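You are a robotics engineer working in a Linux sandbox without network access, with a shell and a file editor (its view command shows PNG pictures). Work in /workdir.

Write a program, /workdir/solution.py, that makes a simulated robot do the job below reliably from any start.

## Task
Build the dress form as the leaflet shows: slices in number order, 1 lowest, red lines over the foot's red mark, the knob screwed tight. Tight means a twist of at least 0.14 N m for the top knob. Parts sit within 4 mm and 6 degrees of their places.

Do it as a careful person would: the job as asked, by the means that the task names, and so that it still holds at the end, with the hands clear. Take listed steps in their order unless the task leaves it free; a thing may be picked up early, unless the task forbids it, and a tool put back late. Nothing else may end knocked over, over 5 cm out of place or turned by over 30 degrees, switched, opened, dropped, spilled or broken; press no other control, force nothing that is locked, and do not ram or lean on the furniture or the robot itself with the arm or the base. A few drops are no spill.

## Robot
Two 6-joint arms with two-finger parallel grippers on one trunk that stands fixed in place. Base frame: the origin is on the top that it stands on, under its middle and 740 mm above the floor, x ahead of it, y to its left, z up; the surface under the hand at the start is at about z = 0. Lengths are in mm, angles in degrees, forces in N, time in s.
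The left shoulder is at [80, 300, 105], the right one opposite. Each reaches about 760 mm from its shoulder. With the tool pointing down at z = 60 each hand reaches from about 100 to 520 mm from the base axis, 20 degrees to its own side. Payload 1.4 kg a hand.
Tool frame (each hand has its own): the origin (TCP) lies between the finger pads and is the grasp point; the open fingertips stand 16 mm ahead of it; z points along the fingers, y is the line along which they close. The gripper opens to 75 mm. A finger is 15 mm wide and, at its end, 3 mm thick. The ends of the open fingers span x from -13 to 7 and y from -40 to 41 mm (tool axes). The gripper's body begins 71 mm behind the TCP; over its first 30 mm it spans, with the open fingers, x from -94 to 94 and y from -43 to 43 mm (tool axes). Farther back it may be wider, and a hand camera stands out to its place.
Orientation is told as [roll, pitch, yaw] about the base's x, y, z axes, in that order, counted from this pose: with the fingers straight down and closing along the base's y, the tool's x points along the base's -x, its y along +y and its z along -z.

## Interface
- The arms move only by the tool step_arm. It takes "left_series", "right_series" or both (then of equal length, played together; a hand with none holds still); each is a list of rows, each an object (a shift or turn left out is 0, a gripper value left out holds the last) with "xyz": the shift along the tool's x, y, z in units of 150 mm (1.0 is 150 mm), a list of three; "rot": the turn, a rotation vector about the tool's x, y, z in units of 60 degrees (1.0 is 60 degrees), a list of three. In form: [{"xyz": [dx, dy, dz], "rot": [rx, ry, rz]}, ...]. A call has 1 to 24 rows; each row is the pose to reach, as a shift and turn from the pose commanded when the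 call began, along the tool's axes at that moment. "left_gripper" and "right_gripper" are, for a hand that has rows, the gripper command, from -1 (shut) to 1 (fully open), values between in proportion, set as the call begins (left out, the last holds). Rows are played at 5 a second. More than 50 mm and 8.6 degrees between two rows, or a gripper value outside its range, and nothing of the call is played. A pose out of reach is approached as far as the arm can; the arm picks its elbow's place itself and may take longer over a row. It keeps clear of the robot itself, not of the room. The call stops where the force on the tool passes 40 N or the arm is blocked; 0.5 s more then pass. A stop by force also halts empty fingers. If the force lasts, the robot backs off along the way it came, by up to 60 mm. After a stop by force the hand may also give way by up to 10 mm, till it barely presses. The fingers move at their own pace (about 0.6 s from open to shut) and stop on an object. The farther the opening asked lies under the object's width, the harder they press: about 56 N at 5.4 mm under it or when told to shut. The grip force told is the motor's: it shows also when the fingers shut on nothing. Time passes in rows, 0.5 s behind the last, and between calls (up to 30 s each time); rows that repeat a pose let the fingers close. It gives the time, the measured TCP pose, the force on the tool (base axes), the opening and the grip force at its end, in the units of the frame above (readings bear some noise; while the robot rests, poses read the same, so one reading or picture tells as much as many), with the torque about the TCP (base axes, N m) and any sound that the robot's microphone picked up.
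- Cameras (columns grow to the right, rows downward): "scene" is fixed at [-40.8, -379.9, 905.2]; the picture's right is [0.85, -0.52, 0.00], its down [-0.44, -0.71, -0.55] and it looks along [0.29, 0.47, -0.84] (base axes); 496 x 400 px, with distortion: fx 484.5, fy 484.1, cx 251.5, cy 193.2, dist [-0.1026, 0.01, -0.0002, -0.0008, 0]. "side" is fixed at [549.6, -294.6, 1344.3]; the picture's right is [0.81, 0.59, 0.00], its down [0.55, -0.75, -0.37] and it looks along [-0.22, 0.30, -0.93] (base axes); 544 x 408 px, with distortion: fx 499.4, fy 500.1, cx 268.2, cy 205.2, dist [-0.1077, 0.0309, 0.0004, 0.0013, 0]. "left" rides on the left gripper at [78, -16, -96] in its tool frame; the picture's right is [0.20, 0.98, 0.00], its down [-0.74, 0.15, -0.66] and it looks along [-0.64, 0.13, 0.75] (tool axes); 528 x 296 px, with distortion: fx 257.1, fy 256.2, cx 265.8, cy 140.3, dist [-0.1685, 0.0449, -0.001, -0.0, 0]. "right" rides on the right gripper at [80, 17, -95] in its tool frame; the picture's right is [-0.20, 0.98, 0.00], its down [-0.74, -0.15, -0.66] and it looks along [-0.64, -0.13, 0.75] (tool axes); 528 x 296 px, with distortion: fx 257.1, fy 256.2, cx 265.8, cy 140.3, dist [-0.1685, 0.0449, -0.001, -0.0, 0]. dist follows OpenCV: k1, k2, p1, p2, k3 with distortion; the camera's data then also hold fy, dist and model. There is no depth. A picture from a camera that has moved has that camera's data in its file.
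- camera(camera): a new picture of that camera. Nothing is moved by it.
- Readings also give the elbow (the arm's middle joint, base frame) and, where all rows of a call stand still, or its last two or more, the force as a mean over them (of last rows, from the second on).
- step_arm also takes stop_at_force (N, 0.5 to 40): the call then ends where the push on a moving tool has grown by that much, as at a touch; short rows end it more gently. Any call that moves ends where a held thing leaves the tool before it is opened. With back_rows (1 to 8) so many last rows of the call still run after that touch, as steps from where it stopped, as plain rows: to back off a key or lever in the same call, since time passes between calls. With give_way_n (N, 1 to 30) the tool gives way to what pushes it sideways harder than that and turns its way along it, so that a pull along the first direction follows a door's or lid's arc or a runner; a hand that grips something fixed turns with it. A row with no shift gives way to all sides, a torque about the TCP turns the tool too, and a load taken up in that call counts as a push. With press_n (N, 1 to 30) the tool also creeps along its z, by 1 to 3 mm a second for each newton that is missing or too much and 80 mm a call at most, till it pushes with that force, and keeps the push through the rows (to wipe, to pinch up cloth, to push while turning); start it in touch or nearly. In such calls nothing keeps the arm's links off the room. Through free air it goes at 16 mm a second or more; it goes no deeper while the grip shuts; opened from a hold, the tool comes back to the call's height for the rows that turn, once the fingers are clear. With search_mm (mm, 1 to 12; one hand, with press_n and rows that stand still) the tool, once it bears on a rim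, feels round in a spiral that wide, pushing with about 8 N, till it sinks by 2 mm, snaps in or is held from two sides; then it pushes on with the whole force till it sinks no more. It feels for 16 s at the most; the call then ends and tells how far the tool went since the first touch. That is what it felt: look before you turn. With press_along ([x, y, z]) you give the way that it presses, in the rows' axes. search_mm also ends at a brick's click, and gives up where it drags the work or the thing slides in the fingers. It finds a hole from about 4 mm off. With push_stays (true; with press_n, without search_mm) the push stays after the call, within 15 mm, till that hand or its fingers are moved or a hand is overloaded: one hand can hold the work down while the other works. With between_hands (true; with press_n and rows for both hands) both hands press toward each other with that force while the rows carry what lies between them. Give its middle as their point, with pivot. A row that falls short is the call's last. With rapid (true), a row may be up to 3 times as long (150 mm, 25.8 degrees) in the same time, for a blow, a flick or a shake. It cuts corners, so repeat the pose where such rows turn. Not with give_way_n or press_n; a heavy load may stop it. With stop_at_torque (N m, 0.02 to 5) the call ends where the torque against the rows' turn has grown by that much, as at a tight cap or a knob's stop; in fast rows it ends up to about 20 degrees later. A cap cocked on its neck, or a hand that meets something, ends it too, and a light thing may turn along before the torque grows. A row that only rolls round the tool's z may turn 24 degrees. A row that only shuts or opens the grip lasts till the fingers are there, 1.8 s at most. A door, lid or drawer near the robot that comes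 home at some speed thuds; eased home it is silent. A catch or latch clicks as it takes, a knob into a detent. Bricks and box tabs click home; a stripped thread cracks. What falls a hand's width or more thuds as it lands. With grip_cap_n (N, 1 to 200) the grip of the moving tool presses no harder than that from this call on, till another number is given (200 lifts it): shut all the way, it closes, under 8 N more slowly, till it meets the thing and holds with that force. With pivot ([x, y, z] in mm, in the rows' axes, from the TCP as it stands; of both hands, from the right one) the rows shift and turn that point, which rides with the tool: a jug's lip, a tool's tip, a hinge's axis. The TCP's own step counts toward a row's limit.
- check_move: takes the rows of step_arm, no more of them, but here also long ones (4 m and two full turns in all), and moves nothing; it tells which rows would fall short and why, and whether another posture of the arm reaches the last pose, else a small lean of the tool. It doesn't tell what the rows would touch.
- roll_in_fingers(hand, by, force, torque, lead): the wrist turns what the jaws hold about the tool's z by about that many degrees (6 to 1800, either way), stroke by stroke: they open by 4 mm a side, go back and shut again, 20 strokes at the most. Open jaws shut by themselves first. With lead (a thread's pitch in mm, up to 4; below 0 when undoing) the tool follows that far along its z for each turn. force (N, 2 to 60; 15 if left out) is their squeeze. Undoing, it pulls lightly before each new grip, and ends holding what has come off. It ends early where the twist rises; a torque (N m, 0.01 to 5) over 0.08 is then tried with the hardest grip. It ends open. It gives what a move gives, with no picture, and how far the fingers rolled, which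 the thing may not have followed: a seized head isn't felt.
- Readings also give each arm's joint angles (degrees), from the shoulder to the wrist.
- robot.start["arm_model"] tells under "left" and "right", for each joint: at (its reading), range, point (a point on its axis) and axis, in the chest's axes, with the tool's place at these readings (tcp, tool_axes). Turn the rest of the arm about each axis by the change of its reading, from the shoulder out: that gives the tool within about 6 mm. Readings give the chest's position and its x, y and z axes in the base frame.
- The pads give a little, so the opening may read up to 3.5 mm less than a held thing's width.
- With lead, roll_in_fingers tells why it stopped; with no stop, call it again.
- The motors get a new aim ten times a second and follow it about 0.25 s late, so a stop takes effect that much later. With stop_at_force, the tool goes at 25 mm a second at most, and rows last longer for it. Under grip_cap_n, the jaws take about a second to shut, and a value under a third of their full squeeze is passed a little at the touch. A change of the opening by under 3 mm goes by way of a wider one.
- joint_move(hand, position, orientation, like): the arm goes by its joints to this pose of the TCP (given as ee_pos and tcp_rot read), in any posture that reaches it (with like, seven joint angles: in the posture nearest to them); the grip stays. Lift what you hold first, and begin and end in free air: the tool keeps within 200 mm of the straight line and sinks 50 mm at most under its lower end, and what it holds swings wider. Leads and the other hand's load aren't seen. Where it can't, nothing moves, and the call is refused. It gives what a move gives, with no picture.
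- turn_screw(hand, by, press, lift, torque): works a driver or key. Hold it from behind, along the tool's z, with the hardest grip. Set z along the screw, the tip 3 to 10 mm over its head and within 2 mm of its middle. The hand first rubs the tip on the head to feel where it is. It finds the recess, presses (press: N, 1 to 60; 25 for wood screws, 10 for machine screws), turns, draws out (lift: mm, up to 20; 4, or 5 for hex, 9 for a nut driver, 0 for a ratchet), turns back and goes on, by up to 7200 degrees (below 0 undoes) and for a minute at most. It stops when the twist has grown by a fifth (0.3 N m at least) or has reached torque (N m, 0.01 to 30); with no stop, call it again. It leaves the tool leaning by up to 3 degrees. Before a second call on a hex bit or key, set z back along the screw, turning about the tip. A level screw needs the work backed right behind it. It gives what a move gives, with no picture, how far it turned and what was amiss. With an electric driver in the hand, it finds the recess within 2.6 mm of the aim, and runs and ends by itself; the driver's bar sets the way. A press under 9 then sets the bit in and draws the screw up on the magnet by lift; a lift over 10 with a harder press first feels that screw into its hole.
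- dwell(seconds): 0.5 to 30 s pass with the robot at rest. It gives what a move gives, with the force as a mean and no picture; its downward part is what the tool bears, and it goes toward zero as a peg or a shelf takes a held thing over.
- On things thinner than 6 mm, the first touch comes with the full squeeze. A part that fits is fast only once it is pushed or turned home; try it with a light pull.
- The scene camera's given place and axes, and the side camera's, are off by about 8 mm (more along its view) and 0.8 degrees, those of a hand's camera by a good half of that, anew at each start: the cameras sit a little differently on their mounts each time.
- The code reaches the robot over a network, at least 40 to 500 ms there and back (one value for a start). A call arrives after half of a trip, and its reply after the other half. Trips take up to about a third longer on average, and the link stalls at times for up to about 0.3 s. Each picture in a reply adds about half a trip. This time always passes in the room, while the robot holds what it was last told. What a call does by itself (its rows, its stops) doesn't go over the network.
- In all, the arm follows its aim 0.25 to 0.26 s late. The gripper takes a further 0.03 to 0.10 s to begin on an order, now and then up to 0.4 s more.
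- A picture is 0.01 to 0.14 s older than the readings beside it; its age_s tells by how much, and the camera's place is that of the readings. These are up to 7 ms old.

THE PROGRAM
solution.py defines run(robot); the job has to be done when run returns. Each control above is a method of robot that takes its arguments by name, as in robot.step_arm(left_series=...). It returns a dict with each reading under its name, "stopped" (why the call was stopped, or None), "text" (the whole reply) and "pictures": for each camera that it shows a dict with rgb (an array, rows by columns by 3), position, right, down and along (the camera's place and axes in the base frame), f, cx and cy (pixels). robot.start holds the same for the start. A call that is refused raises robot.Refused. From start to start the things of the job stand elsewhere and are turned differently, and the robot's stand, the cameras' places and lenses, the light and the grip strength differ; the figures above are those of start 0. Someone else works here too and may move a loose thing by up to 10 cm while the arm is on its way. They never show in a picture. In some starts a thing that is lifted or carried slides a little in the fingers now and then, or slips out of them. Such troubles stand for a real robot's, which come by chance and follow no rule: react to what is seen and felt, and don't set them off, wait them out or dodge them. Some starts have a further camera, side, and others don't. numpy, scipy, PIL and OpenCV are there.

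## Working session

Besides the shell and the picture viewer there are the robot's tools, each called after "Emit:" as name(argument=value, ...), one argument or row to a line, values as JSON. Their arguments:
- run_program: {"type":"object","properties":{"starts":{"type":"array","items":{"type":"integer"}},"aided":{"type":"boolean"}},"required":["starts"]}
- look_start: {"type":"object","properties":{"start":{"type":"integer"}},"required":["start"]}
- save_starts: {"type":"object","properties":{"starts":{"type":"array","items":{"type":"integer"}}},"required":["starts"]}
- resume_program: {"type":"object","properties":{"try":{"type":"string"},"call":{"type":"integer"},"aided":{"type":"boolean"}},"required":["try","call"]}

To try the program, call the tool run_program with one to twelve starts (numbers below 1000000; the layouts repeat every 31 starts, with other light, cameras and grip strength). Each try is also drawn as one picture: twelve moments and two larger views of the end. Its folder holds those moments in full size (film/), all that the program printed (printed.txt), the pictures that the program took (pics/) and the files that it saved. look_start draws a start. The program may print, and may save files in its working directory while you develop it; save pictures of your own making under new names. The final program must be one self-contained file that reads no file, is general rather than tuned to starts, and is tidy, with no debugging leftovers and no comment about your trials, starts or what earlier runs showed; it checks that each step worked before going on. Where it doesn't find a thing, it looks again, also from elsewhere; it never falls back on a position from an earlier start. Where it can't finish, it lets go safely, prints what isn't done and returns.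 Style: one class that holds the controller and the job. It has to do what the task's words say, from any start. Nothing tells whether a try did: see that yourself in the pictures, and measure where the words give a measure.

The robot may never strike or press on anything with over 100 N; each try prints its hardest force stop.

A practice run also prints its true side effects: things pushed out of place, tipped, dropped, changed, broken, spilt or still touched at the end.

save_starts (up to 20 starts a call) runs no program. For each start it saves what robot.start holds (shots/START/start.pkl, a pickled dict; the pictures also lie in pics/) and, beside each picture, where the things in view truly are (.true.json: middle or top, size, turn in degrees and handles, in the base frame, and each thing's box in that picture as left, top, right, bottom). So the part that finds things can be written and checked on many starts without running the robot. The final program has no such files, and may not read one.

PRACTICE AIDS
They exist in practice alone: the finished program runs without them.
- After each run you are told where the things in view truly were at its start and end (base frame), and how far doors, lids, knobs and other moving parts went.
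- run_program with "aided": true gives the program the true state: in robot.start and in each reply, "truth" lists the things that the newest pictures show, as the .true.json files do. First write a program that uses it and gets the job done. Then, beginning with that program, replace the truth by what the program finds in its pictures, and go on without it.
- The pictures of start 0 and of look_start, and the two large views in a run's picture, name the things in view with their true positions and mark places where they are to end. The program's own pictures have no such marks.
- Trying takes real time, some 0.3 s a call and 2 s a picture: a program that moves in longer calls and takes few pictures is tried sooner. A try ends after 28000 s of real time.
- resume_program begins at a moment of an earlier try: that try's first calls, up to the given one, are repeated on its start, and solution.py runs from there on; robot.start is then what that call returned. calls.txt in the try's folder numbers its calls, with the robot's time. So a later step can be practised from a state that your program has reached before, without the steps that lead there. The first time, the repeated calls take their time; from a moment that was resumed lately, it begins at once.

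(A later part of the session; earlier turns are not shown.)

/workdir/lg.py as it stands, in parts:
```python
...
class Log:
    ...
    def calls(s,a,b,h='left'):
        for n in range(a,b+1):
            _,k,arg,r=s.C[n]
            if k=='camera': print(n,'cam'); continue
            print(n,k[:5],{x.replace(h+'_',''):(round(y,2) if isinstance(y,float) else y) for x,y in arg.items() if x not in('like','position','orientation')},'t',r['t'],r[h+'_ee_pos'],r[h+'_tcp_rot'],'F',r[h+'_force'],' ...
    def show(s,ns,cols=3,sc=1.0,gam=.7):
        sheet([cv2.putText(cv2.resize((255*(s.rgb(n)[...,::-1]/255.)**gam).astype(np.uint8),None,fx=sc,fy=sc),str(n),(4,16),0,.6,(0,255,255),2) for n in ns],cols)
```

```bash
cd /workdir && cat src/g_job.py; cat dbg.py; cat d1.py; cat build.py
```

```text
    # ---------------------------------------------------------------- looking round

    def survey(self, scatter=0):
        """Views of the whole table from both hands."""
        views = []
        for hand in ("right", "left"):
            self.use(hand)
            for q in SURVEY:
                self.travel(hand, q + scatter * self.random.uniform(-1, 1, 6) * [1, 0, 0, 0, 1, 1], 0)
                views.append(self.look(hand))
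        return views

    def explore(self):
        """Learns the arms' errors, finds the things and maps the room, keeping high until that is known."""
        cells = ROOM_CORNER[:2] + ROOM_CELL * np.dstack(np.indices(ROOM_SIZE[:2] // ROOM_CELL))
        self.set_room(np.where(length(np.abs(cells) - [60, 300]) > 150, 270, -100))
        for hand in SIDE:
            self.rise(hand, 315)
        views = self.survey()
        self.calibrate_roughly(views)
        if not self.known:
            raise Trouble("no slice is in sight")
        for index, view in enumerate(views):
            if index % len(SURVEY) < 2:
                self.observe_fingers(view)
            for name in sorted(self.known):
                self.observe(view, name)
        for name in SLICES + ["foot", "collar", "knob", "neck", "stem", "hem plate"]:
            if name not in self.known:
                self.find(name, views)
        self.map_room(views)
        self.first_places = np.array([self.place(name)[0][:2] for name in self.known])

    def views_of(self, target, distance, tilts, count):
        """Views of a point, by the building hand if it can: the handiest one, or several from different sides."""
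        for hand in sorted(self.fit_hands(), key=lambda hand: hand != self.builder):
            choices, headings = self.viewpoints(hand, target, distance, tilts)
            if len(choices):
                self.use(hand)
                for share in np.linspace(0.1, 0.9, count):
                    aside = np.abs(headings - np.quantile(headings, share)) * (count > 1)
                    self.travel(hand, choices[np.argmin(length(choices - self.aim[hand]) + 10 * aside)])
                    yield self.look(hand)
                return

    def search(self, name):
        """Looks for a thing that is not where it was, near there and then all over the table. Tells if it was found."""
        self.known.discard(name)
        if self.place(name)[0].any():
            views = list(self.views_of(self.place(name)[0], 380, [-20, -10, 0, 10, 20], 3))
            if views and self.find(name, views, 0.75):
                return True
        return self.find(name, self.survey(10), 0.65)

    def locate(self, name):
        if name not in self.known and not self.search(name):
            raise Trouble(f"the {name} is not to be found")

    def observe_form(self, view):
        """Learns from the rod, the foot and the top of the stack. Tells which of them the view bears out."""
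        fits = {name: self.observe(view, name) for name in ["foot"] + self.stacked[-2:] + ["rod"]}
        return {name for name, found in fits.items() if found and found.good}

    def check_foot(self):
        """Looks at the foot from two sides, and searches for it if it is not where it should be."""
        views = self.views_of(self.place("foot")[0] + 40 * UP, 330, [0, 10, 20, 30], 2)
        if not any(["foot" in self.observe_form(view) for view in views]):
            self.known.discard("foot")
            self.locate("foot")

    # ---------------------------------------------------------------- holding parts

    def load_pose(self, hand):
        """The held part's pose in the tool's frame."""
        place, turn = self.camera_mount(hand)
        return place + turn @ self.held[hand].point, turn @ self.held[hand].axes

    def carry_pose(self, hand, point, axes):
        """The tool's pose at which the held part has this pose."""
        offset, turn = self.load_pose(hand)
        return point - apply(axes @ turn.T, offset), axes @ turn.T

    def load_place(self, hand):
        """Where the held part's base is."""
        point, axes = self.pose(hand)
        return point + axes @ self.load_pose(hand)[0]

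    def load_balls(self, hand):
        if not self.held[hand]:
            return None
        shape, (offset, turn) = self.shapes[self.held[hand].name], self.load_pose(hand)
        rim = rot(2, np.arange(90, 450, 30))[..., 0] * (shape.spans[::6, 1:] - 6)
        centres = np.vstack([rim, [0, 0, 0]]) + shape.height / 2 * UP
        return np.c_[offset + centres @ turn.T, np.full(len(centres), max(shape.height / 2 + 2, 8))]

    def feel_load(self, hand):
        """Notices by the fingers' opening that the held part has slipped out."""
        held = self.held[hand]
        if held and self.opening(hand) < 0.5 * held.width:
            self.state[self.slots[held.name][:2]] = self.load_place(hand)[:2]
            self.known.discard(held.name)
            self.held[hand] = None
            raise Trouble(f"the {held.name} slipped out of the fingers")

    def measure_load(self, view):
        """Finds in a view how the part sits in the fingers; it may have slid, or swung about the closing line."""
        held, turn = self.held[view.hand], self.camera_mount(view.hand)[1]
        frame = np.kron(np.eye(2), turn)
        pivot, best = self.relative(view, "tool")[0], None
        for swing, doubt in [(0, 1), (0, 3), (-12, 3), (12, 3), (-25, 3), (25, 3)]:
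            spin = from_rotvec(swing * turn[1])
            spread = frame.T @ np.diag(np.square(doubt * np.array([1.5, 1.5, 1.5, 1.5, 2, 2]))) @ frame
            found = self.fit(view, self.shapes[held.name], pivot + spin @ (held.point - pivot), spin @ held.axes,
                             spread, view.finger_depth)
            if found and (best is None or found.score * found.agreement > 1.1 * best.score * best.agreement):
                best = found
            if best and best.score * best.agreement > 0.85 * held.clarity:
                break
        if best is None or best.score * best.agreement < 0.15:
            raise Trouble(f"the {held.name} can't be made out in the fingers")
        held.point, held.axes, held.clarity = best.point, best.axes, best.score * best.agreement
        view.hand_depth = self.draw(view, view.finger_depth.copy(), self.shapes[held.name], held.point, held.axes)
        return best

    def confirm(self, view, name):
        """Checks in a close view that a part still lies where it is believed to be, and refines that place."""
        slots = self.slots[name]
        self.spread[slots, slots] += np.square([1, 1, 1.5])
        found = self.observe(view, name)
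        there = [seen for seen in self.spot_slices(view) if length(seen.place[:2] - self.state[slots][:2]) < 15]
        if not (found and found.good) or any(seen.name != name and seen.likeness > 0.62 for seen in there):
            self.known.discard(name)
            raise Trouble(f"the {name} is not where it was")

    def pick(self, hand, name, turn, tilt):
        """Takes a part up from the table."""
        def goal(back):
            point, axes = self.grasp_pose(name, self.state[self.slots[name]], turn, tilt)
            return point - back * axes[:, 2], axes

        self.use(hand)
        self.travel(hand, self.joints_for(hand, *goal(APPROACH)), self.open_for(name, turn))
        self.confirm(self.look(hand), name)
        self.slide(hand, *goal(28))
        view = self.look(hand)
        self.confirm(view, name)
        self.slide(hand, *goal(0), stride=8)
        self.settle(hand, *goal(0), within=1.0)
        self.grip(hand, 0)
        if abs(self.opening(hand) + 2 - self.grip_line(name, turn)[0]) > 5 + 6 * (name in SLICES and turn % 180 > 0):
            self.grip(hand, self.open_for(name, turn))
            self.slide(hand, *goal(APPROACH))
            self.known.discard(name)
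            raise Trouble(f"the fingers missed the {name}")
        view.q, view.way = self.joints(hand), self.way[hand]
        point, axes, _ = self.relative(view, name)
        self.held[hand] = SimpleNamespace(name=name, point=point, axes=axes, width=self.opening(hand), clarity=0.5,
                                          opening=self.open_for(name, turn), turn=turn)
        self.rise(hand, self.pose(hand)[0][2] + APPROACH)
        self.measure_load(self.look(hand))

    def let_go(self, hand):
        """Opens the fingers and draws back along them."""
        held, self.held[hand] = self.held[hand], None
        self.grip(hand, held.opening if held else ROD_OPENING)
        self.back_off(hand)

    def back_off(self, hand):
        point, axes = self.pose(hand)
        ways = np.linspace(point - APPROACH * axes[:, 2], point, 12, endpoint=False)
        reached = self.joint_room(hand, self.joints_for(hand, ways, axes)) > 0
        if reached.any():
            self.slide(hand, ways[np.argmax(reached)])

    def put_down(self, hand, place):
        """Sets the held part on the table."""
        def goal(height):
            return self.carry_pose(hand, np.r_[place[:2], height], rot(2, place[2]))

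        name = self.held[hand].name
        self.travel(hand, self.joints_for(hand, *goal(APPROACH)))
        self.measure_load(self.look(hand))
        self.slide(hand, *goal(10))
        self.slide(hand, *goal(-1), stride=6)
        self.put(name, np.r_[self.load_place(hand)[:2], place[2]], [2, 2, 4])
        self.let_go(hand)
        self.confirm(self.look(hand), name)

    def free_hands(self):
        """Puts down whatever is still held, at the nearest place with room."""
        for hand, held in self.held.items():
            if held:
                spots = self.free_spots(held.name, 12)
                spots = spots[self.random.integers(len(spots), size=200)]
                places = np.c_[spots, self.radial(hand, spots) - held.turn + self.random.uniform(-70, 70, 200)]
                points, axes = self.carry_pose(hand, places[:, None] * [1, 1, 0] + np.outer([0, APPROACH], UP),
                                               rot(2, places[:, 2:]))
                room = self.margin(hand, points, axes, held.opening)
                nearness = -length(spots - self.load_place(hand)[:2]) / 100
                self.put_down(hand, places[np.argmax(np.minimum(room, 12) + nearness)])

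    # ---------------------------------------------------------------- the job

    def set_foot(self):
        """Turns the foot by its rod, and shifts it if need be, to where the building hand can thread the slices."""
        self.locate("foot")
        for _ in range(6):
            self.builder, goal = self.plan_foot()
            self.check_foot()
            miss = goal - self.state[self.slots["foot"]]
            if length(miss[:2]) < 10 and abs(wrap(miss[2])) < 8:
                return
            self.move_foot(*self.plan_foot_stroke(goal))
            self.check_foot()
        raise Trouble("the foot could not be set right")

    def move_foot(self, hand, turn, tilt, way):
        """Grips the rod and turns the foot on the table, or carries it over the parts if it also has to shift."""
        self.use(hand)
        point, axes = self.foot_grasp_pose(way[0], turn, tilt)
        self.travel(hand, self.joints_for(hand, point - APPROACH * axes[:, 2], axes), ROD_OPENING)
        if "rod" not in self.observe_form(self.look(hand)):
            return
        points, axes = self.foot_grasp_pose(way, turn, tilt)
        self.slide(hand, points[0], axes[0])
        self.settle(hand, points[0], axes[0], within=1)
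        self.grip(hand, 0)
        try:
            if self.opening(hand) > 2:
                if way[1, 3]:
                    self.settle(hand, points[1], axes[1], within=4, lag=10)
                    self.slide(hand, points[-2], axes[-2], stride=8, lag=10)
                    self.slide(hand, points[-1], axes[-1], stride=5, lag=10)
                self.slide(hand, points[-1], axes[-1])
                self.put("foot", self.state[self.slots["foot"]] + way[-1, :3], [3, 3, 7])
        finally:
            self.let_go(hand)

    def fetch(self, name):
        """Takes a part in the building hand, first laying it elsewhere if it can't go from where it is to the rod."""
        for _ in range(4):
            self.locate(name)
            grasp = self.plan_grasp(name)
            if grasp:
                return self.pick(self.builder, name, *grasp)
            hand, turn, tilt, place = self.plan_move(name)
            self.pick(hand, name, turn, tilt)
            self.put_down(hand, place)
        raise Trouble(f"no grip takes the {name} to the rod")

    def rod_pose(self, height, offset=(0, 0, 0)):
        """The tool's pose with its part's base at a height on the rod, offset along and across the hand and in yaw."""
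        held, (point, axes) = self.held[self.builder], self.place("foot")
        shift = axes @ rot(2, held.yaw + held.turn) @ [offset[0], offset[1], height]
        return self.carry_pose(self.builder, point + shift, axes @ rot(2, held.yaw + offset[2]))

    def aim_at_rod(self):
        """Brings the held part over the rod, looking at both until they line up."""
        hand, held = self.builder, self.held[self.builder]
        rooms = {}
        for held.yaw in [0] if held.name in SLICES else range(0, 360, 10):
            points, axes = map(np.array, zip(self.rod_pose(ROD_TOP + 15), self.rod_pose(self.release_height())))
            aside = abs(wrap(bearing(axes[0, :, 2]) - self.radial(hand, points[0])))
            rooms[held.yaw] = min(self.margin(hand, points, axes, held.opening, ["foot"]), 6) - aside / 30
        held.yaw = max(rooms, key=rooms.get)
        if rooms[held.yaw] < -6:
            raise Trouble(f"the {held.name} sits too badly in the fingers")
        self.travel(hand, self.joints_for(hand, *self.rod_pose(ROD_TOP + 15)))
        for _ in range(3):
            view = self.look(hand)
            self.measure_load(view)
            seen = self.observe_form(view)
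            if seen and length(self.rod_pose(ROD_TOP + 15)[0] - self.pose(hand)[0]) < 3:
                return
            self.slide(hand, *self.rod_pose(ROD_TOP + 15))
        if not seen:
            self.free_hands()
            self.set_foot()
            raise Trouble("the rod is not where it was")

    def release_height(self):
        return max(self.seat() + 1.5, ROD_TOP - 85)

    def lower(self, height, offset):
        """Lowers the held part along the rod. Tells whether it got there; the soft arm gives way if it is held up."""
        self.slide(self.builder, *self.rod_pose(height, offset), stride=6)
        return self.load_place(self.builder)[2] < height + 3

    def thread(self):
        """Puts the held part on the rod, trying a little to each side if it meets the rod's end."""
        hand = self.builder
        for along, across in ROD_TRIES:
            self.slide(hand, *self.rod_pose(ROD_TOP + 4, (along, across, 0)))
            self.settle(hand, *self.rod_pose(ROD_TOP + 4, (along, across, 0)))
            if self.lower(max(ROD_TOP - 10, self.release_height()), (along, across, 0)):
                for twist in (0, 4, -4, 8, -8):
                    if (self.lower(max(ROD_TOP - 26, self.release_height()), (along, across, twist))
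                            and self.lower(self.release_height(), (along, across, twist))):
                        return
                    self.slide(hand, *self.rod_pose(ROD_TOP - 9, (along, across, twist)))
            self.slide(hand, self.pose(hand)[0] + (ROD_TOP + 15 - self.load_place(hand)[2]) * UP)
            view = self.look(hand)
            self.measure_load(view)
            self.observe_form(view)
        raise Trouble(f"the {self.held[hand].name} does not go on the rod")

    def stack(self, name):
        """Fetches a part, threads it and checks that it has slid to its seat."""
        self.fetch(name)
        self.aim_at_rod()
        self.thread()
        self.stacked.append(name)
        self.let_go(self.builder)
        if not self.seated(name):
            self.stacked.pop()
            if self.search(name):
                raise Trouble(f"the {name} is not on the rod")
            self.stacked.append(name)
            print(f"The {name} was let go on the rod, but its seat could not be made out.")

    def seated(self, name):
        """Tells whether a view, from where the hand is or from elsewhere, shows a part on its seat."""
        if self.seat(name) > 130 and name in self.observe_form(self.look(self.builder)):
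            return True
        seat = self.place("foot")[0] + self.seat() * UP
        return any(name in self.observe_form(view) for count in (1, 3)
                   for view in self.views_of(seat, 280, range(0, 61, 10), count))

    def start_knob(self):
        """Fetches the knob and sets it on the stud, which goes a little way into it."""
        hand = self.builder
        self.fetch("knob")
        self.aim_at_rod()
        for along, across in ROD_TRIES:
            self.slide(hand, *self.rod_pose(ROD_TOP + 3, (along, across, 0)))
            self.settle(hand, *self.rod_pose(ROD_TOP + 3, (along, across, 0)))
            self.lower(KNOB_REST - 3, (along, across, 0))
            view = self.look(hand)
            self.measure_load(view)
            self.observe_form(view)
            if self.load_place(hand)[2] < (KNOB_REST + ROD_TOP) / 2:
                return
            self.slide(hand, self.pose(hand)[0] + 6 * UP)
        raise Trouble("the knob does not go on the stud")

    def persist(self, step, *arguments):
        """Repeats a step that went wrong, a few times at most."""
        for tries_left in range(5, -1, -1):
            try:
                self.free_hands()
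                return step(*arguments)
            except Trouble as trouble:
                if not tries_left:
                    raise
                print(f"{trouble}; trying again")

    def build(self):
        try:
            self.explore()
            self.persist(self.set_foot)
            for name in PARTS[:-1]:
                self.persist(self.stack, name)
            self.persist(self.fit_knob)
            print("The dress form is built and its knob is tight.")
        except (Trouble, self.robot.Refused) as trouble:
            print(f"Stopped: {trouble}. Not done: {', '.join(name for name in PARTS if name not in self.stacked)}.")
        for hand in SIDE:
            with contextlib.suppress(Trouble, self.robot.Refused):
                self.free_hands()
                self.use(hand)


def run(robot):
    DressFormBuilder(robot).build()
import pickle,time,traceback,os,json
np.set_printoptions(precision=1,suppress=True,linewidth=200)
NM={'dress form foot':'foot','turned stem':'stem','hem plate':'hem plate','pale neck':'neck','brass collar':'collar','top knob':'knob'}
NM.update({f'number {w} slice':f'slice {i+1}' for i,w in enumerate('one two three four five six seven eight nine'.split())})
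class Tap:
    def __init__(s,r,n=0): s.r=r; s.n=n; s.start=r.start; s.Refused=r.Refused; s.T={}; s.calls=[]; s.take(r.start)
    def take(s,rep):
        for t in rep.get('truth') or []: s.T[NM.get(t['name'],t['name'])]=t
    def __getattr__(s,k):
        def f(**a):
            s.n+=1; rep=getattr(s.r,k)(**a); s.take(rep)
            s.calls.append((s.n,k,{x:y for x,y in a.items() if 'series' not in x},{x:y for x,y in rep.items() if x not in('pictures','truth')}))
            if rep.get('stopped') or any('out of reach' in x for x in rep): s.stops=s.__dict__.get('stops',0)+1; s.stops<6 and print('  !call',s.n,str(rep.get('stopped'))[:70],[rep[x][:70] for x in rep if 'reach' in x])
            if k!='camera':
                for x in rep:
                    if 'sound' in x or 'heard' in x or 'microphone' in x: s.sounds=getattr(s,'sounds',[]) if 'sounds' in s.__dict__ else []; s.sounds.append((s.n,rep[x]))
            return rep
        return f
KEEP='way aim aim_lost held stacked known first_scores builder table room first_places state spread mount posture random'.split()
class Dbg(DressFormBuilder):
    verbose=0
    def __init__(s,robot,snap=None):
        s.log=[]; s.out=open('detail.txt','w')
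        if snap:
            d=pickle.load(open(snap,'rb')); robot.start.setdefault('pictures',{}); robot.start['pictures']=d['pics']
        DressFormBuilder.__init__(s,Tap(robot,d['n'] if snap else 0)); s.pics={h:{k:v for k,v in robot.start['pictures'][h].items() if k!='rgb'} for h in SIDE}
        if snap: s.__dict__.update(d['vars']); s.reading=dict(d['reading'],**{k:v for k,v in robot.start.items() if k!='pictures'})
    def say(s,*a): print(s.robot.n,*a,file=s.out,flush=True)
    def snap(s,tag): pickle.dump(dict(n=s.robot.n,pics=s.pics,reading={k:v for k,v in s.reading.items() if k!='pictures'},vars={k:getattr(s,k) for k in KEEP+[x for x in getattr(s,'more',[])] if hasattr(s,k)}),open('snap_%s_%d.pkl'%(tag.replace(' ',''),s.robot.n),'wb'))
    def look(s,hand):
        v=DressFormBuilder.look(s,hand); import copy,sys
        s.log.append(dict(n=s.robot.n,hand=hand,by=sys._getframe(1).f_code.co_name,picture={k:x for k,x in v.picture.items() if k!='rgb'},way=v.way,opening=v.opening,state=s.state.copy(),spread=s.spread.copy(),posture=dict(s.posture),held=copy.deepcopy(s.held),known=set(s.known),stacked=list(s.stacked),truth=dict(s.robot.T)))
        return v
    def observe(s,view,name):
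        f=DressFormBuilder.observe(s,view,name)
        if s.verbose: s.say('   see',name,None if f is None else 'sc %.2f ag %.2f su %.1f sh %.2f %s %s'%(f.score,f.agreement,f.surprise,f.share,f.change,'' if f.good else 'BAD'))
        return f
    def find(s,*a):
        v,s.verbose=s.verbose,0; r=DressFormBuilder.find(s,*a); s.verbose=v; s.say('find',a[0],r,s.state[s.slots[a[0]]],s.first_scores.get(a[0])); return r
    def measure_load(s,view):
        h=view.hand; p0,a0=s.load_pose(h); f=DressFormBuilder.measure_load(s,view); p,a=s.load_pose(h); t=s.robot.T.get(s.held[h].name); A=s.pose(h)[1]@a
        s.say('   load sc %.2f ag %.2f'%(f.score,f.agreement),'moved',p-p0,to_rotvec(a@a0.T),'tilt %.1f'%np.degrees(np.arccos(A[2,2])),'true',t and t['tilt'],'w %.1f'%s.opening(h)); return f
    def play(s,h,*a,**k):
        ok=DressFormBuilder.play(s,h,*a,**k); s.robot.calls[-1][3]['aim']=s.aim[h].copy(); s.robot.calls[-1][3]['q']=s.joints(h); s.robot.calls[-1][3]['by']=__import__('sys')._getframe(1).f_code.co_name; return ok
    def pick(s,*a): s.say('pick',*a,s.state[s.slots[a[1]]]); s.picks=getattr(s,'picks',0)+1; return DressFormBuilder.pick(s,*a)
    def put_down(s,*a): s.say('put',*a); return DressFormBuilder.put_down(s,*a)
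    def move_foot(s,*a): s.say('move foot',s.state[s.slots['foot']],*a[:3],a[3][0,2],a[3][-1]); return DressFormBuilder.move_foot(s,*a)
    def lower(s,height,offset):
        ok=DressFormBuilder.lower(s,height,offset); h=s.builder; held=s.held[h]; p,A=s.place('foot')
        e=(s.load_place(h)-p-height*UP)@(A@rot(2,held.yaw+held.turn)); s.say('   lower',round(height),offset,ok,e); s.blocks=getattr(s,'blocks',0)+(not ok); return ok
    def explore(s):
        DressFormBuilder.explore(s); s.verbose=1; T=s.robot.T
        print('found',len(s.known),'missing',set(THINGS)-s.known,'hands',s.fit_hands(),'off',{n:int(length(s.place(n)[0][:2]-T[n]['centre'][:2])) for n in s.known if n in T and length(s.place(n)[0][:2]-T[n]['centre'][:2])>8})
    def persist(s,step,*a):
        tag=a[0] if a else step.__name__; s.snap(tag); s.say('=====',tag); s.picks=s.blocks=0
        r=DressFormBuilder.persist(s,step,*a); s.sum=getattr(s,'sum','')+' %s:%d/%d'%(tag[:2]+tag[-1],s.picks,s.blocks); return r
    def done(s):
        print('picks/blocks',getattr(s,'sum',''),'calls',s.robot.n,'t',s.reading.get('t'))
        pickle.dump(s.log,open('log.pkl','wb')); pickle.dump(s.robot.calls,open('calls.pkl','wb')); s.snap('end')
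def guarded(B,f):
    try: f()
    except Exception: traceback.print_exc()
    finally: B.done()
class X(Dbg):
    def fit_knob(s): pass
def run(robot):
    B=X(robot); guarded(B,B.build)
import sys,glob
s=''.join(open(p).read() for p in sorted(glob.glob('src/*.py')))
if len(sys.argv)>1: s=s[:s.index('\ndef run(robot)')]+'\n'+open('dbg.py').read()+open(sys.argv[1]).read()
compile(s,'solution.py','exec'); open('solution.py','w').write(s)
```

```bash
cd /workdir && ls runs/017_start3 | head -30; ls runs/017_start3/pics | tail -5; cat runs/017_start3/printed.txt; tail -12 runs/017_start3/calls.txt | cut -c1-400; cat lg.py; sed -n 1,50p runs/017_start3/detail.txt | cut -c1-200
```

```text
calls.pkl
calls.txt
detail.txt
film
film.png
log.pkl
pics
printed.txt
snap_arc_581.pkl
snap_end_691.pkl
snap_knob_560.pkl
snap_started_578.pkl
solution.py
736_left.png
740_left.json
740_left.png
744_left.json
744_left.png
  !call 690 stopped in row 17 (left hand): the held thing left the tool; the comma []
Traceback (most recent call last):
  File "solution.py", line 1695, in guarded
    try: f()
         ~^^
  File "solution.py", line 1709, in main
    s.play(h,[Q[-1]]*4,42); v=s.look(h); T=s.robot.T
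    ~~~~~~^^^^^^^^^^^^^^^^
  File "solution.py", line 1678, in play
    ok=DressFormBuilder.play(s,h,*a,**k); s.robot.calls[-1][3]['aim']=s.aim[h].copy(); s.robot.calls[-1][3]['q']=s.joints(h); s.robot.calls[-1][3]['by']=__import__('sys')._getframe(1).f_code.co_name; return ok
  File "solution.py", line 494, in play
    reply = self.note(self.robot.step_arm(**{hand + "_series": rows}, **grip, **options))
                      ~~~~~~~~~~~~~~~~~~~^^^^^^^^^^^^^^^^^^^^^^^^^^^^^^^^^^^^^^^^^^^^^^^
  File "solution.py", line 1645, in f
    s.n+=1; rep=getattr(s.r,k)(**a); s.take(rep)
                ~~~~~~~~~~~~~~^^^^^
Refused: row 1 steps farther than a row can; nothing moved
picks/blocks  calls 691 t 1386.6
679 1354.8 s step_arm
680 1355.1 s camera
681 1358.7 s step_arm
682 1364.4 s step_arm
683 1366.2 s step_arm
684 1366.5 s camera
685 1370.2 s step_arm
686 1375.6 s step_arm
687 1377.5 s step_arm
688 1377.8 s camera
689 1381.4 s step_arm
690 1386.6 s step_arm
from dev import *
from PIL import Image
import copy,types
class Log:
    def __init__(s,run):
        run=glob.glob('runs/%s*'%run)[0] if not run.startswith('runs') else run
        s.run=run; s.L={e['n']:e for e in pickle.load(open(run+'/log.pkl','rb'))}; s.C={c[0]:c for c in pickle.load(open(run+'/calls.pkl','rb'))}
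        d=pickle.load(open(glob.glob(run+'/snap_end*')[0],'rb')); R=types.SimpleNamespace(start=dict(d['reading'],pictures=d['pics'])); R.camera=lambda camera:{'pictures':{camera:s.pic}}
        s.B=DressFormBuilder(R); s.B.__dict__.update(d['vars']); s.off=None
    def snap(s,tag):
        d=pickle.load(open(sorted(glob.glob(s.run+'/snap_%s*'%tag))[-1],'rb')); s.B.__dict__.update(d['vars']); s.B.reading.update(d['reading']); return s.B
    def rgb(s,n):
        if s.off is None:
            F=sorted(glob.glob(s.run+'/pics/*.png'),key=lambda f:int(os.path.basename(f).split('_')[0])); s.off=dict(zip(sorted(s.L)[::-1],F[::-1]))
        return np.array(Image.open(s.off[n]).convert('RGB'))
    def view(s,n,restore=True):
        e=s.L[n]; B=s.B; h=e['hand']
        if restore:
            for k in('state','spread','posture'): setattr(B,k,copy.deepcopy(e[k]))
        for k in('held','known','stacked'): setattr(B,k,copy.deepcopy(e[k]))
        s.pic=dict(e['picture'],rgb=s.rgb(n)); B.way[h]=e['way']; B.reading.update(s.C[max(k for k in s.C if k<=n and s.C[k][1]!='camera')][3]); B.reading[h+'_grip_width']=e['opening']
        return B.look(h)
    def calls(s,a,b,h='left'):
        for n in range(a,b+1):
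            _,k,arg,r=s.C[n]
            if k=='camera': print(n,'cam'); continue
            print(n,k[:5],{x.replace(h+'_',''):(round(y,2) if isinstance(y,float) else y) for x,y in arg.items() if x not in('like','position','orientation')},'t',r['t'],r[h+'_ee_pos'],r[h+'_tcp_rot'],'F',r[h+'_force'],'w',r[h+'_grip_width'],r['stopped'] or '')
    def show(s,ns,cols=3,sc=1.0,gam=.7):
        sheet([cv2.putText(cv2.resize((255*(s.rgb(n)[...,::-1]/255.)**gam).astype(np.uint8),None,fx=sc,fy=sc),str(n),(4,16),0,.6,(0,255,255),2) for n in ns],cols)
509 pick left neck 340 32.0 [142.9 128.4  -0.3]
513    see neck sc 0.74 ag 0.77 su 1.2 sh 0.99 [-0.5 -0.7  0.5  0.  -0.9  0.5] 
515    see neck sc 0.74 ag 0.75 su 0.6 sh 0.99 [ 0.2 -0.2  0.4 -0.  -0.2 -0.2] 
523    load sc 0.77 ag 0.81 moved [ 0.2 -0.6  1.6] [-0.2  1.1  0.2] tilt 1.2 true 0 w 24.7
525    load sc 0.83 ag 0.83 moved [-0.  -0.2 -0.4] [ 0.3 -1.  -0.3] tilt 1.0 true 1 w 24.7
525    see foot None
525    see slice 8 None
525    see slice 9 sc 0.68 ag 0.76 su 2.5 sh 0.53 [ 0.  -1.4 -0.5  0.3 -0.9  0.4] 
525    see rod sc 0.69 ag 0.57 su 4.1 sh 0.23 [ 0.2  1.4  0.9 -0.2  0.1  0.2] 
531    lower 240 (0, 0, 0) True [-0.2  0.   0.3]
532    lower 224 (0, 0, 0) True [ 0.1 -0.4  0.1]
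533    lower 216 (0, 0, 0) True [ 0.   0.3 -0.9]
536    see foot None
536    see slice 9 sc 0.63 ag 0.64 su 3.1 sh 0.47 [-0.6 -0.9 -0.5  0.1 -1.2  0.7] 
536    see neck sc 0.70 ag 0.76 su 1.7 sh 0.60 [-0.3 -0.7  0.8 -0.1 -0.  -0.1] 
536    see rod sc 0.63 ag 0.58 su 1.2 sh 0.13 [ 0.2  0.3  0.1 -0.1 -0.1  0.3] 
536 pick left collar 40 41.0 [495.5 232.7   0.4]
539    see collar sc 0.80 ag 0.85 su 1.1 sh 0.99 [-1.3 -0.2  0.5 -0.4  0.  -0.1] 
541    see collar sc 0.81 ag 0.81 su 0.9 sh 0.99 [ 0.3  0.3  0.3 -0.3 -0.  -0.3] 
546    load sc 0.90 ag 0.88 moved [-0.7 -1.2  1.6] [ 0.2 -0.4 -0.3] tilt 0.4 true 1 w 28.7
549    load sc 0.83 ag 0.84 moved [ 0.1  0.1 -0.2] [-0.2 -0.1 -0.1] tilt 0.4 true 1 w 28.7
549    see foot None
549    see slice 9 sc 0.65 ag 0.63 su 2.6 sh 0.35 [-0.5 -0.9 -1.3  0.1 -0.9  0.6] 
549    see neck sc 0.69 ag 0.75 su 1.7 sh 0.66 [-0.  -0.8  0.5 -0.   0.   0.1] 
549    see rod None
555    lower 240 (0, 0, 0) True [-0.8  0.3 -0.5]
556    lower 234 (0, 0, 0) True [ 0.2  0.1 -0.9]
557    lower 234 (0, 0, 0) True [ 0.3  0.4 -1.3]
560    see foot None
560    see neck sc 0.79 ag 0.81 su 1.2 sh 0.17 [ 0.5 -0.3  0.1 -0.   0.   0. ] 
560    see collar sc 0.78 ag 0.79 su 2.4 sh 0.84 [ 0.  -1.  -0.2 -0.1 -0.1 -0.4] 
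560    see rod None
560 pick left knob 240 32.0 [71.4 60.3  1.1]
562    see knob sc 0.64 ag 0.87 su 0.9 sh 0.98 [ 1.1 -0.1  0.4 -0.   0.6 -0.2] 
564    see knob sc 0.64 ag 0.94 su 2.0 sh 0.98 [ 0.5 -0.7  1.2  0.1  1.5 -0.2] 
571    load sc 0.74 ag 0.82 moved [0.8 0.2 0.1] [-0.4 -1.6  0.7] tilt 1.5 true 1 w 24.4
573    load sc 0.79 ag 0.86 moved [-0.   0.2  0. ] [-0.5  0.4  0.6] tilt 0.7 true 2 w 24.4
573    see foot None
573    see neck sc 0.73 ag 0.78 su 1.3 sh 0.22 [ 0.1 -0.8 -0.3 -0.1  0.   0.1] 
573    see collar sc 0.68 ag 0.77 su 3.7 sh 0.87 [-0.1 -1.5  0.6 -0.1 -0.  -0.3] 
573    see rod None
577    lower 244 (0, 0, 0) True [1.2 1.8 2.7]
578    load sc 0.67 ag 0.67 moved [-0.3  0.   0.3] [-0.4 -1.3  0.5] tilt 2.0 true 1 w 24.4
578    see foot None
578    see neck sc 0.77 ag 0.69 su 0.9 sh 0.17 [ 0.3  0.1  0.3  0.  -0.  -0.1] 
578    see collar sc 0.77 ag 0.83 su 2.2 sh 0.73 [ 0.1 -0.7  0.   0.5 -0.1 -0.5] 
578    see rod None
578 knob z [299.9 170.  247.3]
579 arc 13 [ 42.8 -11.2  86.7  78.6 123.9  46.8] [ 15.8 -11.6  87.4  77.9  58.6 -48.8]
584 stroke 0 w 25.0 lag [ 0.1 -0.6  0.5] [ 0.1 -0.4  0.4 -0.7  0.5  0.4] T [0.04, 0.04, 0.0] F [0.1, -0.4, 0.1]  [] knob [300.0, 169.0, 261.0] -121.0 foot -41.0
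```

```bash
cd /workdir && python3 -c "
from lg import *
L=Log('017_start3')
L.calls(674,690)
print(L.C[690][3]['text'])
print(L.C[682][3]['text'])
print(L.L[688]['truth']['knob'])
L.show([578,584,680,684,688],cols=2,sc=1.5)
"
```

```text
674 step_ {'gripper': -1.0, 'grip_cap_n': 25} t 1341.5 [303.5, 170.0, 258.7] [1.9, -40.0, -72.8] F [-1.3, -1.0, -0.2] w 24.7 
675 step_ {'gripper': 0.12} t 1343.4 [303.4, 169.7, 258.7] [1.9, -40.0, -72.9] F [-0.3, -0.1, -1.0] w 41.7 
676 cam
677 step_ {} t 1347.3 [302.1, 168.6, 262.4] [1.8, -41.4, 11.2] F [0.4, 0.5, -2.1] w 41.7 
678 step_ {'gripper': -1.0, 'grip_cap_n': 25} t 1353.0 [303.3, 170.0, 259.4] [2.3, -40.3, -72.9] F [1.2, -1.4, -0.5] w 24.7 
679 step_ {'gripper': 0.12} t 1354.8 [303.2, 169.7, 259.4] [2.3, -40.3, -72.9] F [-0.7, -0.2, -0.3] w 41.7 
680 cam
681 step_ {} t 1358.7 [300.6, 168.6, 261.2] [2.0, -41.6, 11.1] F [0.1, 1.6, -1.7] w 41.7 
682 step_ {'gripper': -1.0, 'grip_cap_n': 25} t 1364.4 [303.5, 169.1, 258.0] [1.3, -40.2, -71.7] F [-0.4, -1.8, -0.4] w 24.6 
683 step_ {'gripper': 0.12} t 1366.2 [303.7, 169.2, 258.5] [1.8, -40.3, -72.4] F [0.5, -1.0, 0.5] w 41.6 
684 cam
685 step_ {} t 1370.2 [300.8, 168.1, 262.3] [1.5, -41.7, 11.3] F [-1.2, 1.4, -3.3] w 41.6 
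686 step_ {'gripper': -1.0, 'grip_cap_n': 25} t 1375.6 [302.0, 163.7, 262.0] [1.1, -42.2, -73.2] F [-1.6, -2.4, 0.3] w 20.2 
687 step_ {'gripper': 0.12} t 1377.5 [303.3, 168.6, 260.7] [1.7, -41.2, -72.9] F [-0.7, 1.0, 0.2] w 42.2 
688 cam
689 step_ {} t 1381.4 [300.2, 168.7, 262.0] [2.0, -41.8, 11.1] F [-0.9, 0.9, -0.8] w 42.2 
690 step_ {'gripper': -1.0, 'grip_cap_n': 25} t 1386.6 [308.0, 158.5, 269.4] [2.4, -44.4, -55.7] F [-0.5, -0.3, -1.5] w 0.0 stopped in row 17 (left hand): the held thing left the tool; the commanded pose is now the measured one
t: 1386.6
left_ee_pos: [308.0, 158.5, 269.4]
left_tcp_rot: [2.4, -44.4, -55.7]
left_force: [-0.5, -0.3, -1.5]
left_ft_torque: [-0.01, -0.02, -0.03]
left_grip_width: 0.0
left_gripper_force: 44.4
left_joint angles: [21.2, -18.0, 0.0, 93.5, 64.4, 68.8, -25.7]
left_elbow: [2.9, 322.0, 356.0]
right_ee_pos: [242.6, -615.8, 351.8]
right_tcp_rot: [-0.5, -55.0, -59.5]
right_force: [-0.1, 0.8, -0.6]
right_ft_torque: [-0.04, 0.02, -0.01]
right_grip_width: 60.7
right_gripper_force: 0.1
right_joint angles: [-59.8, -5.2, 0.0, 70.2, 60.0, 90.2, -0.2]
right_elbow: [58.0, -297.3, 368.0]
left joints allow a turn about the tool's z of: [90.0, -150.0]
chest position: [0.0, -0.1, 105.0]
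chest axes: [[1.0, 0.0, 0.0], [0.0, 1.0, 0.0], [0.0, 0.0, 1.0]]
stopped in row 17 (left hand): the held thing left the tool; the commanded pose is now the measured one
t: 1364.4
left_ee_pos: [303.5, 169.1, 258.0]
left_tcp_rot: [1.3, -40.2, -71.7]
left_force: [-0.4, -1.8, -0.4]
left_ft_torque: [0.01, -0.05, 0.23]
left_grip_width: 24.6
left_gripper_force: 21.9
left_joint angles: [16.0, -11.3, 0.0, 87.8, 76.9, 58.6, -47.7]
left_elbow: [29.1, 309.0, 363.8]
right_ee_pos: [242.7, -615.8, 351.8]
right_tcp_rot: [-0.5, -55.0, -59.5]
right_force: [0.0, 0.5, -0.5]
right_ft_torque: [0.03, 0.0, 0.02]
right_grip_width: 60.7
right_gripper_force: 0.0
right_joint angles: [-59.8, -5.2, 0.0, 70.2, 60.0, 90.2, -0.2]
right_elbow: [58.0, -297.3, 368.0]
left joints allow a turn about the tool's z of: [70.0, -180.0]
chest position: [0.0, -0.1, 105.0]
chest axes: [[1.0, 0.0, 0.0], [0.0, 1.0, 0.0], [0.0, 0.0, 1.0]]
{'name': 'top knob', 'centre': [293.0, 171.0, 255.0], 'size': [26.0, 26.0, 27.0], 'yaw': -44.0, 'tilt': 0, 'foot_top_z': [241.0, 268.0]}
```

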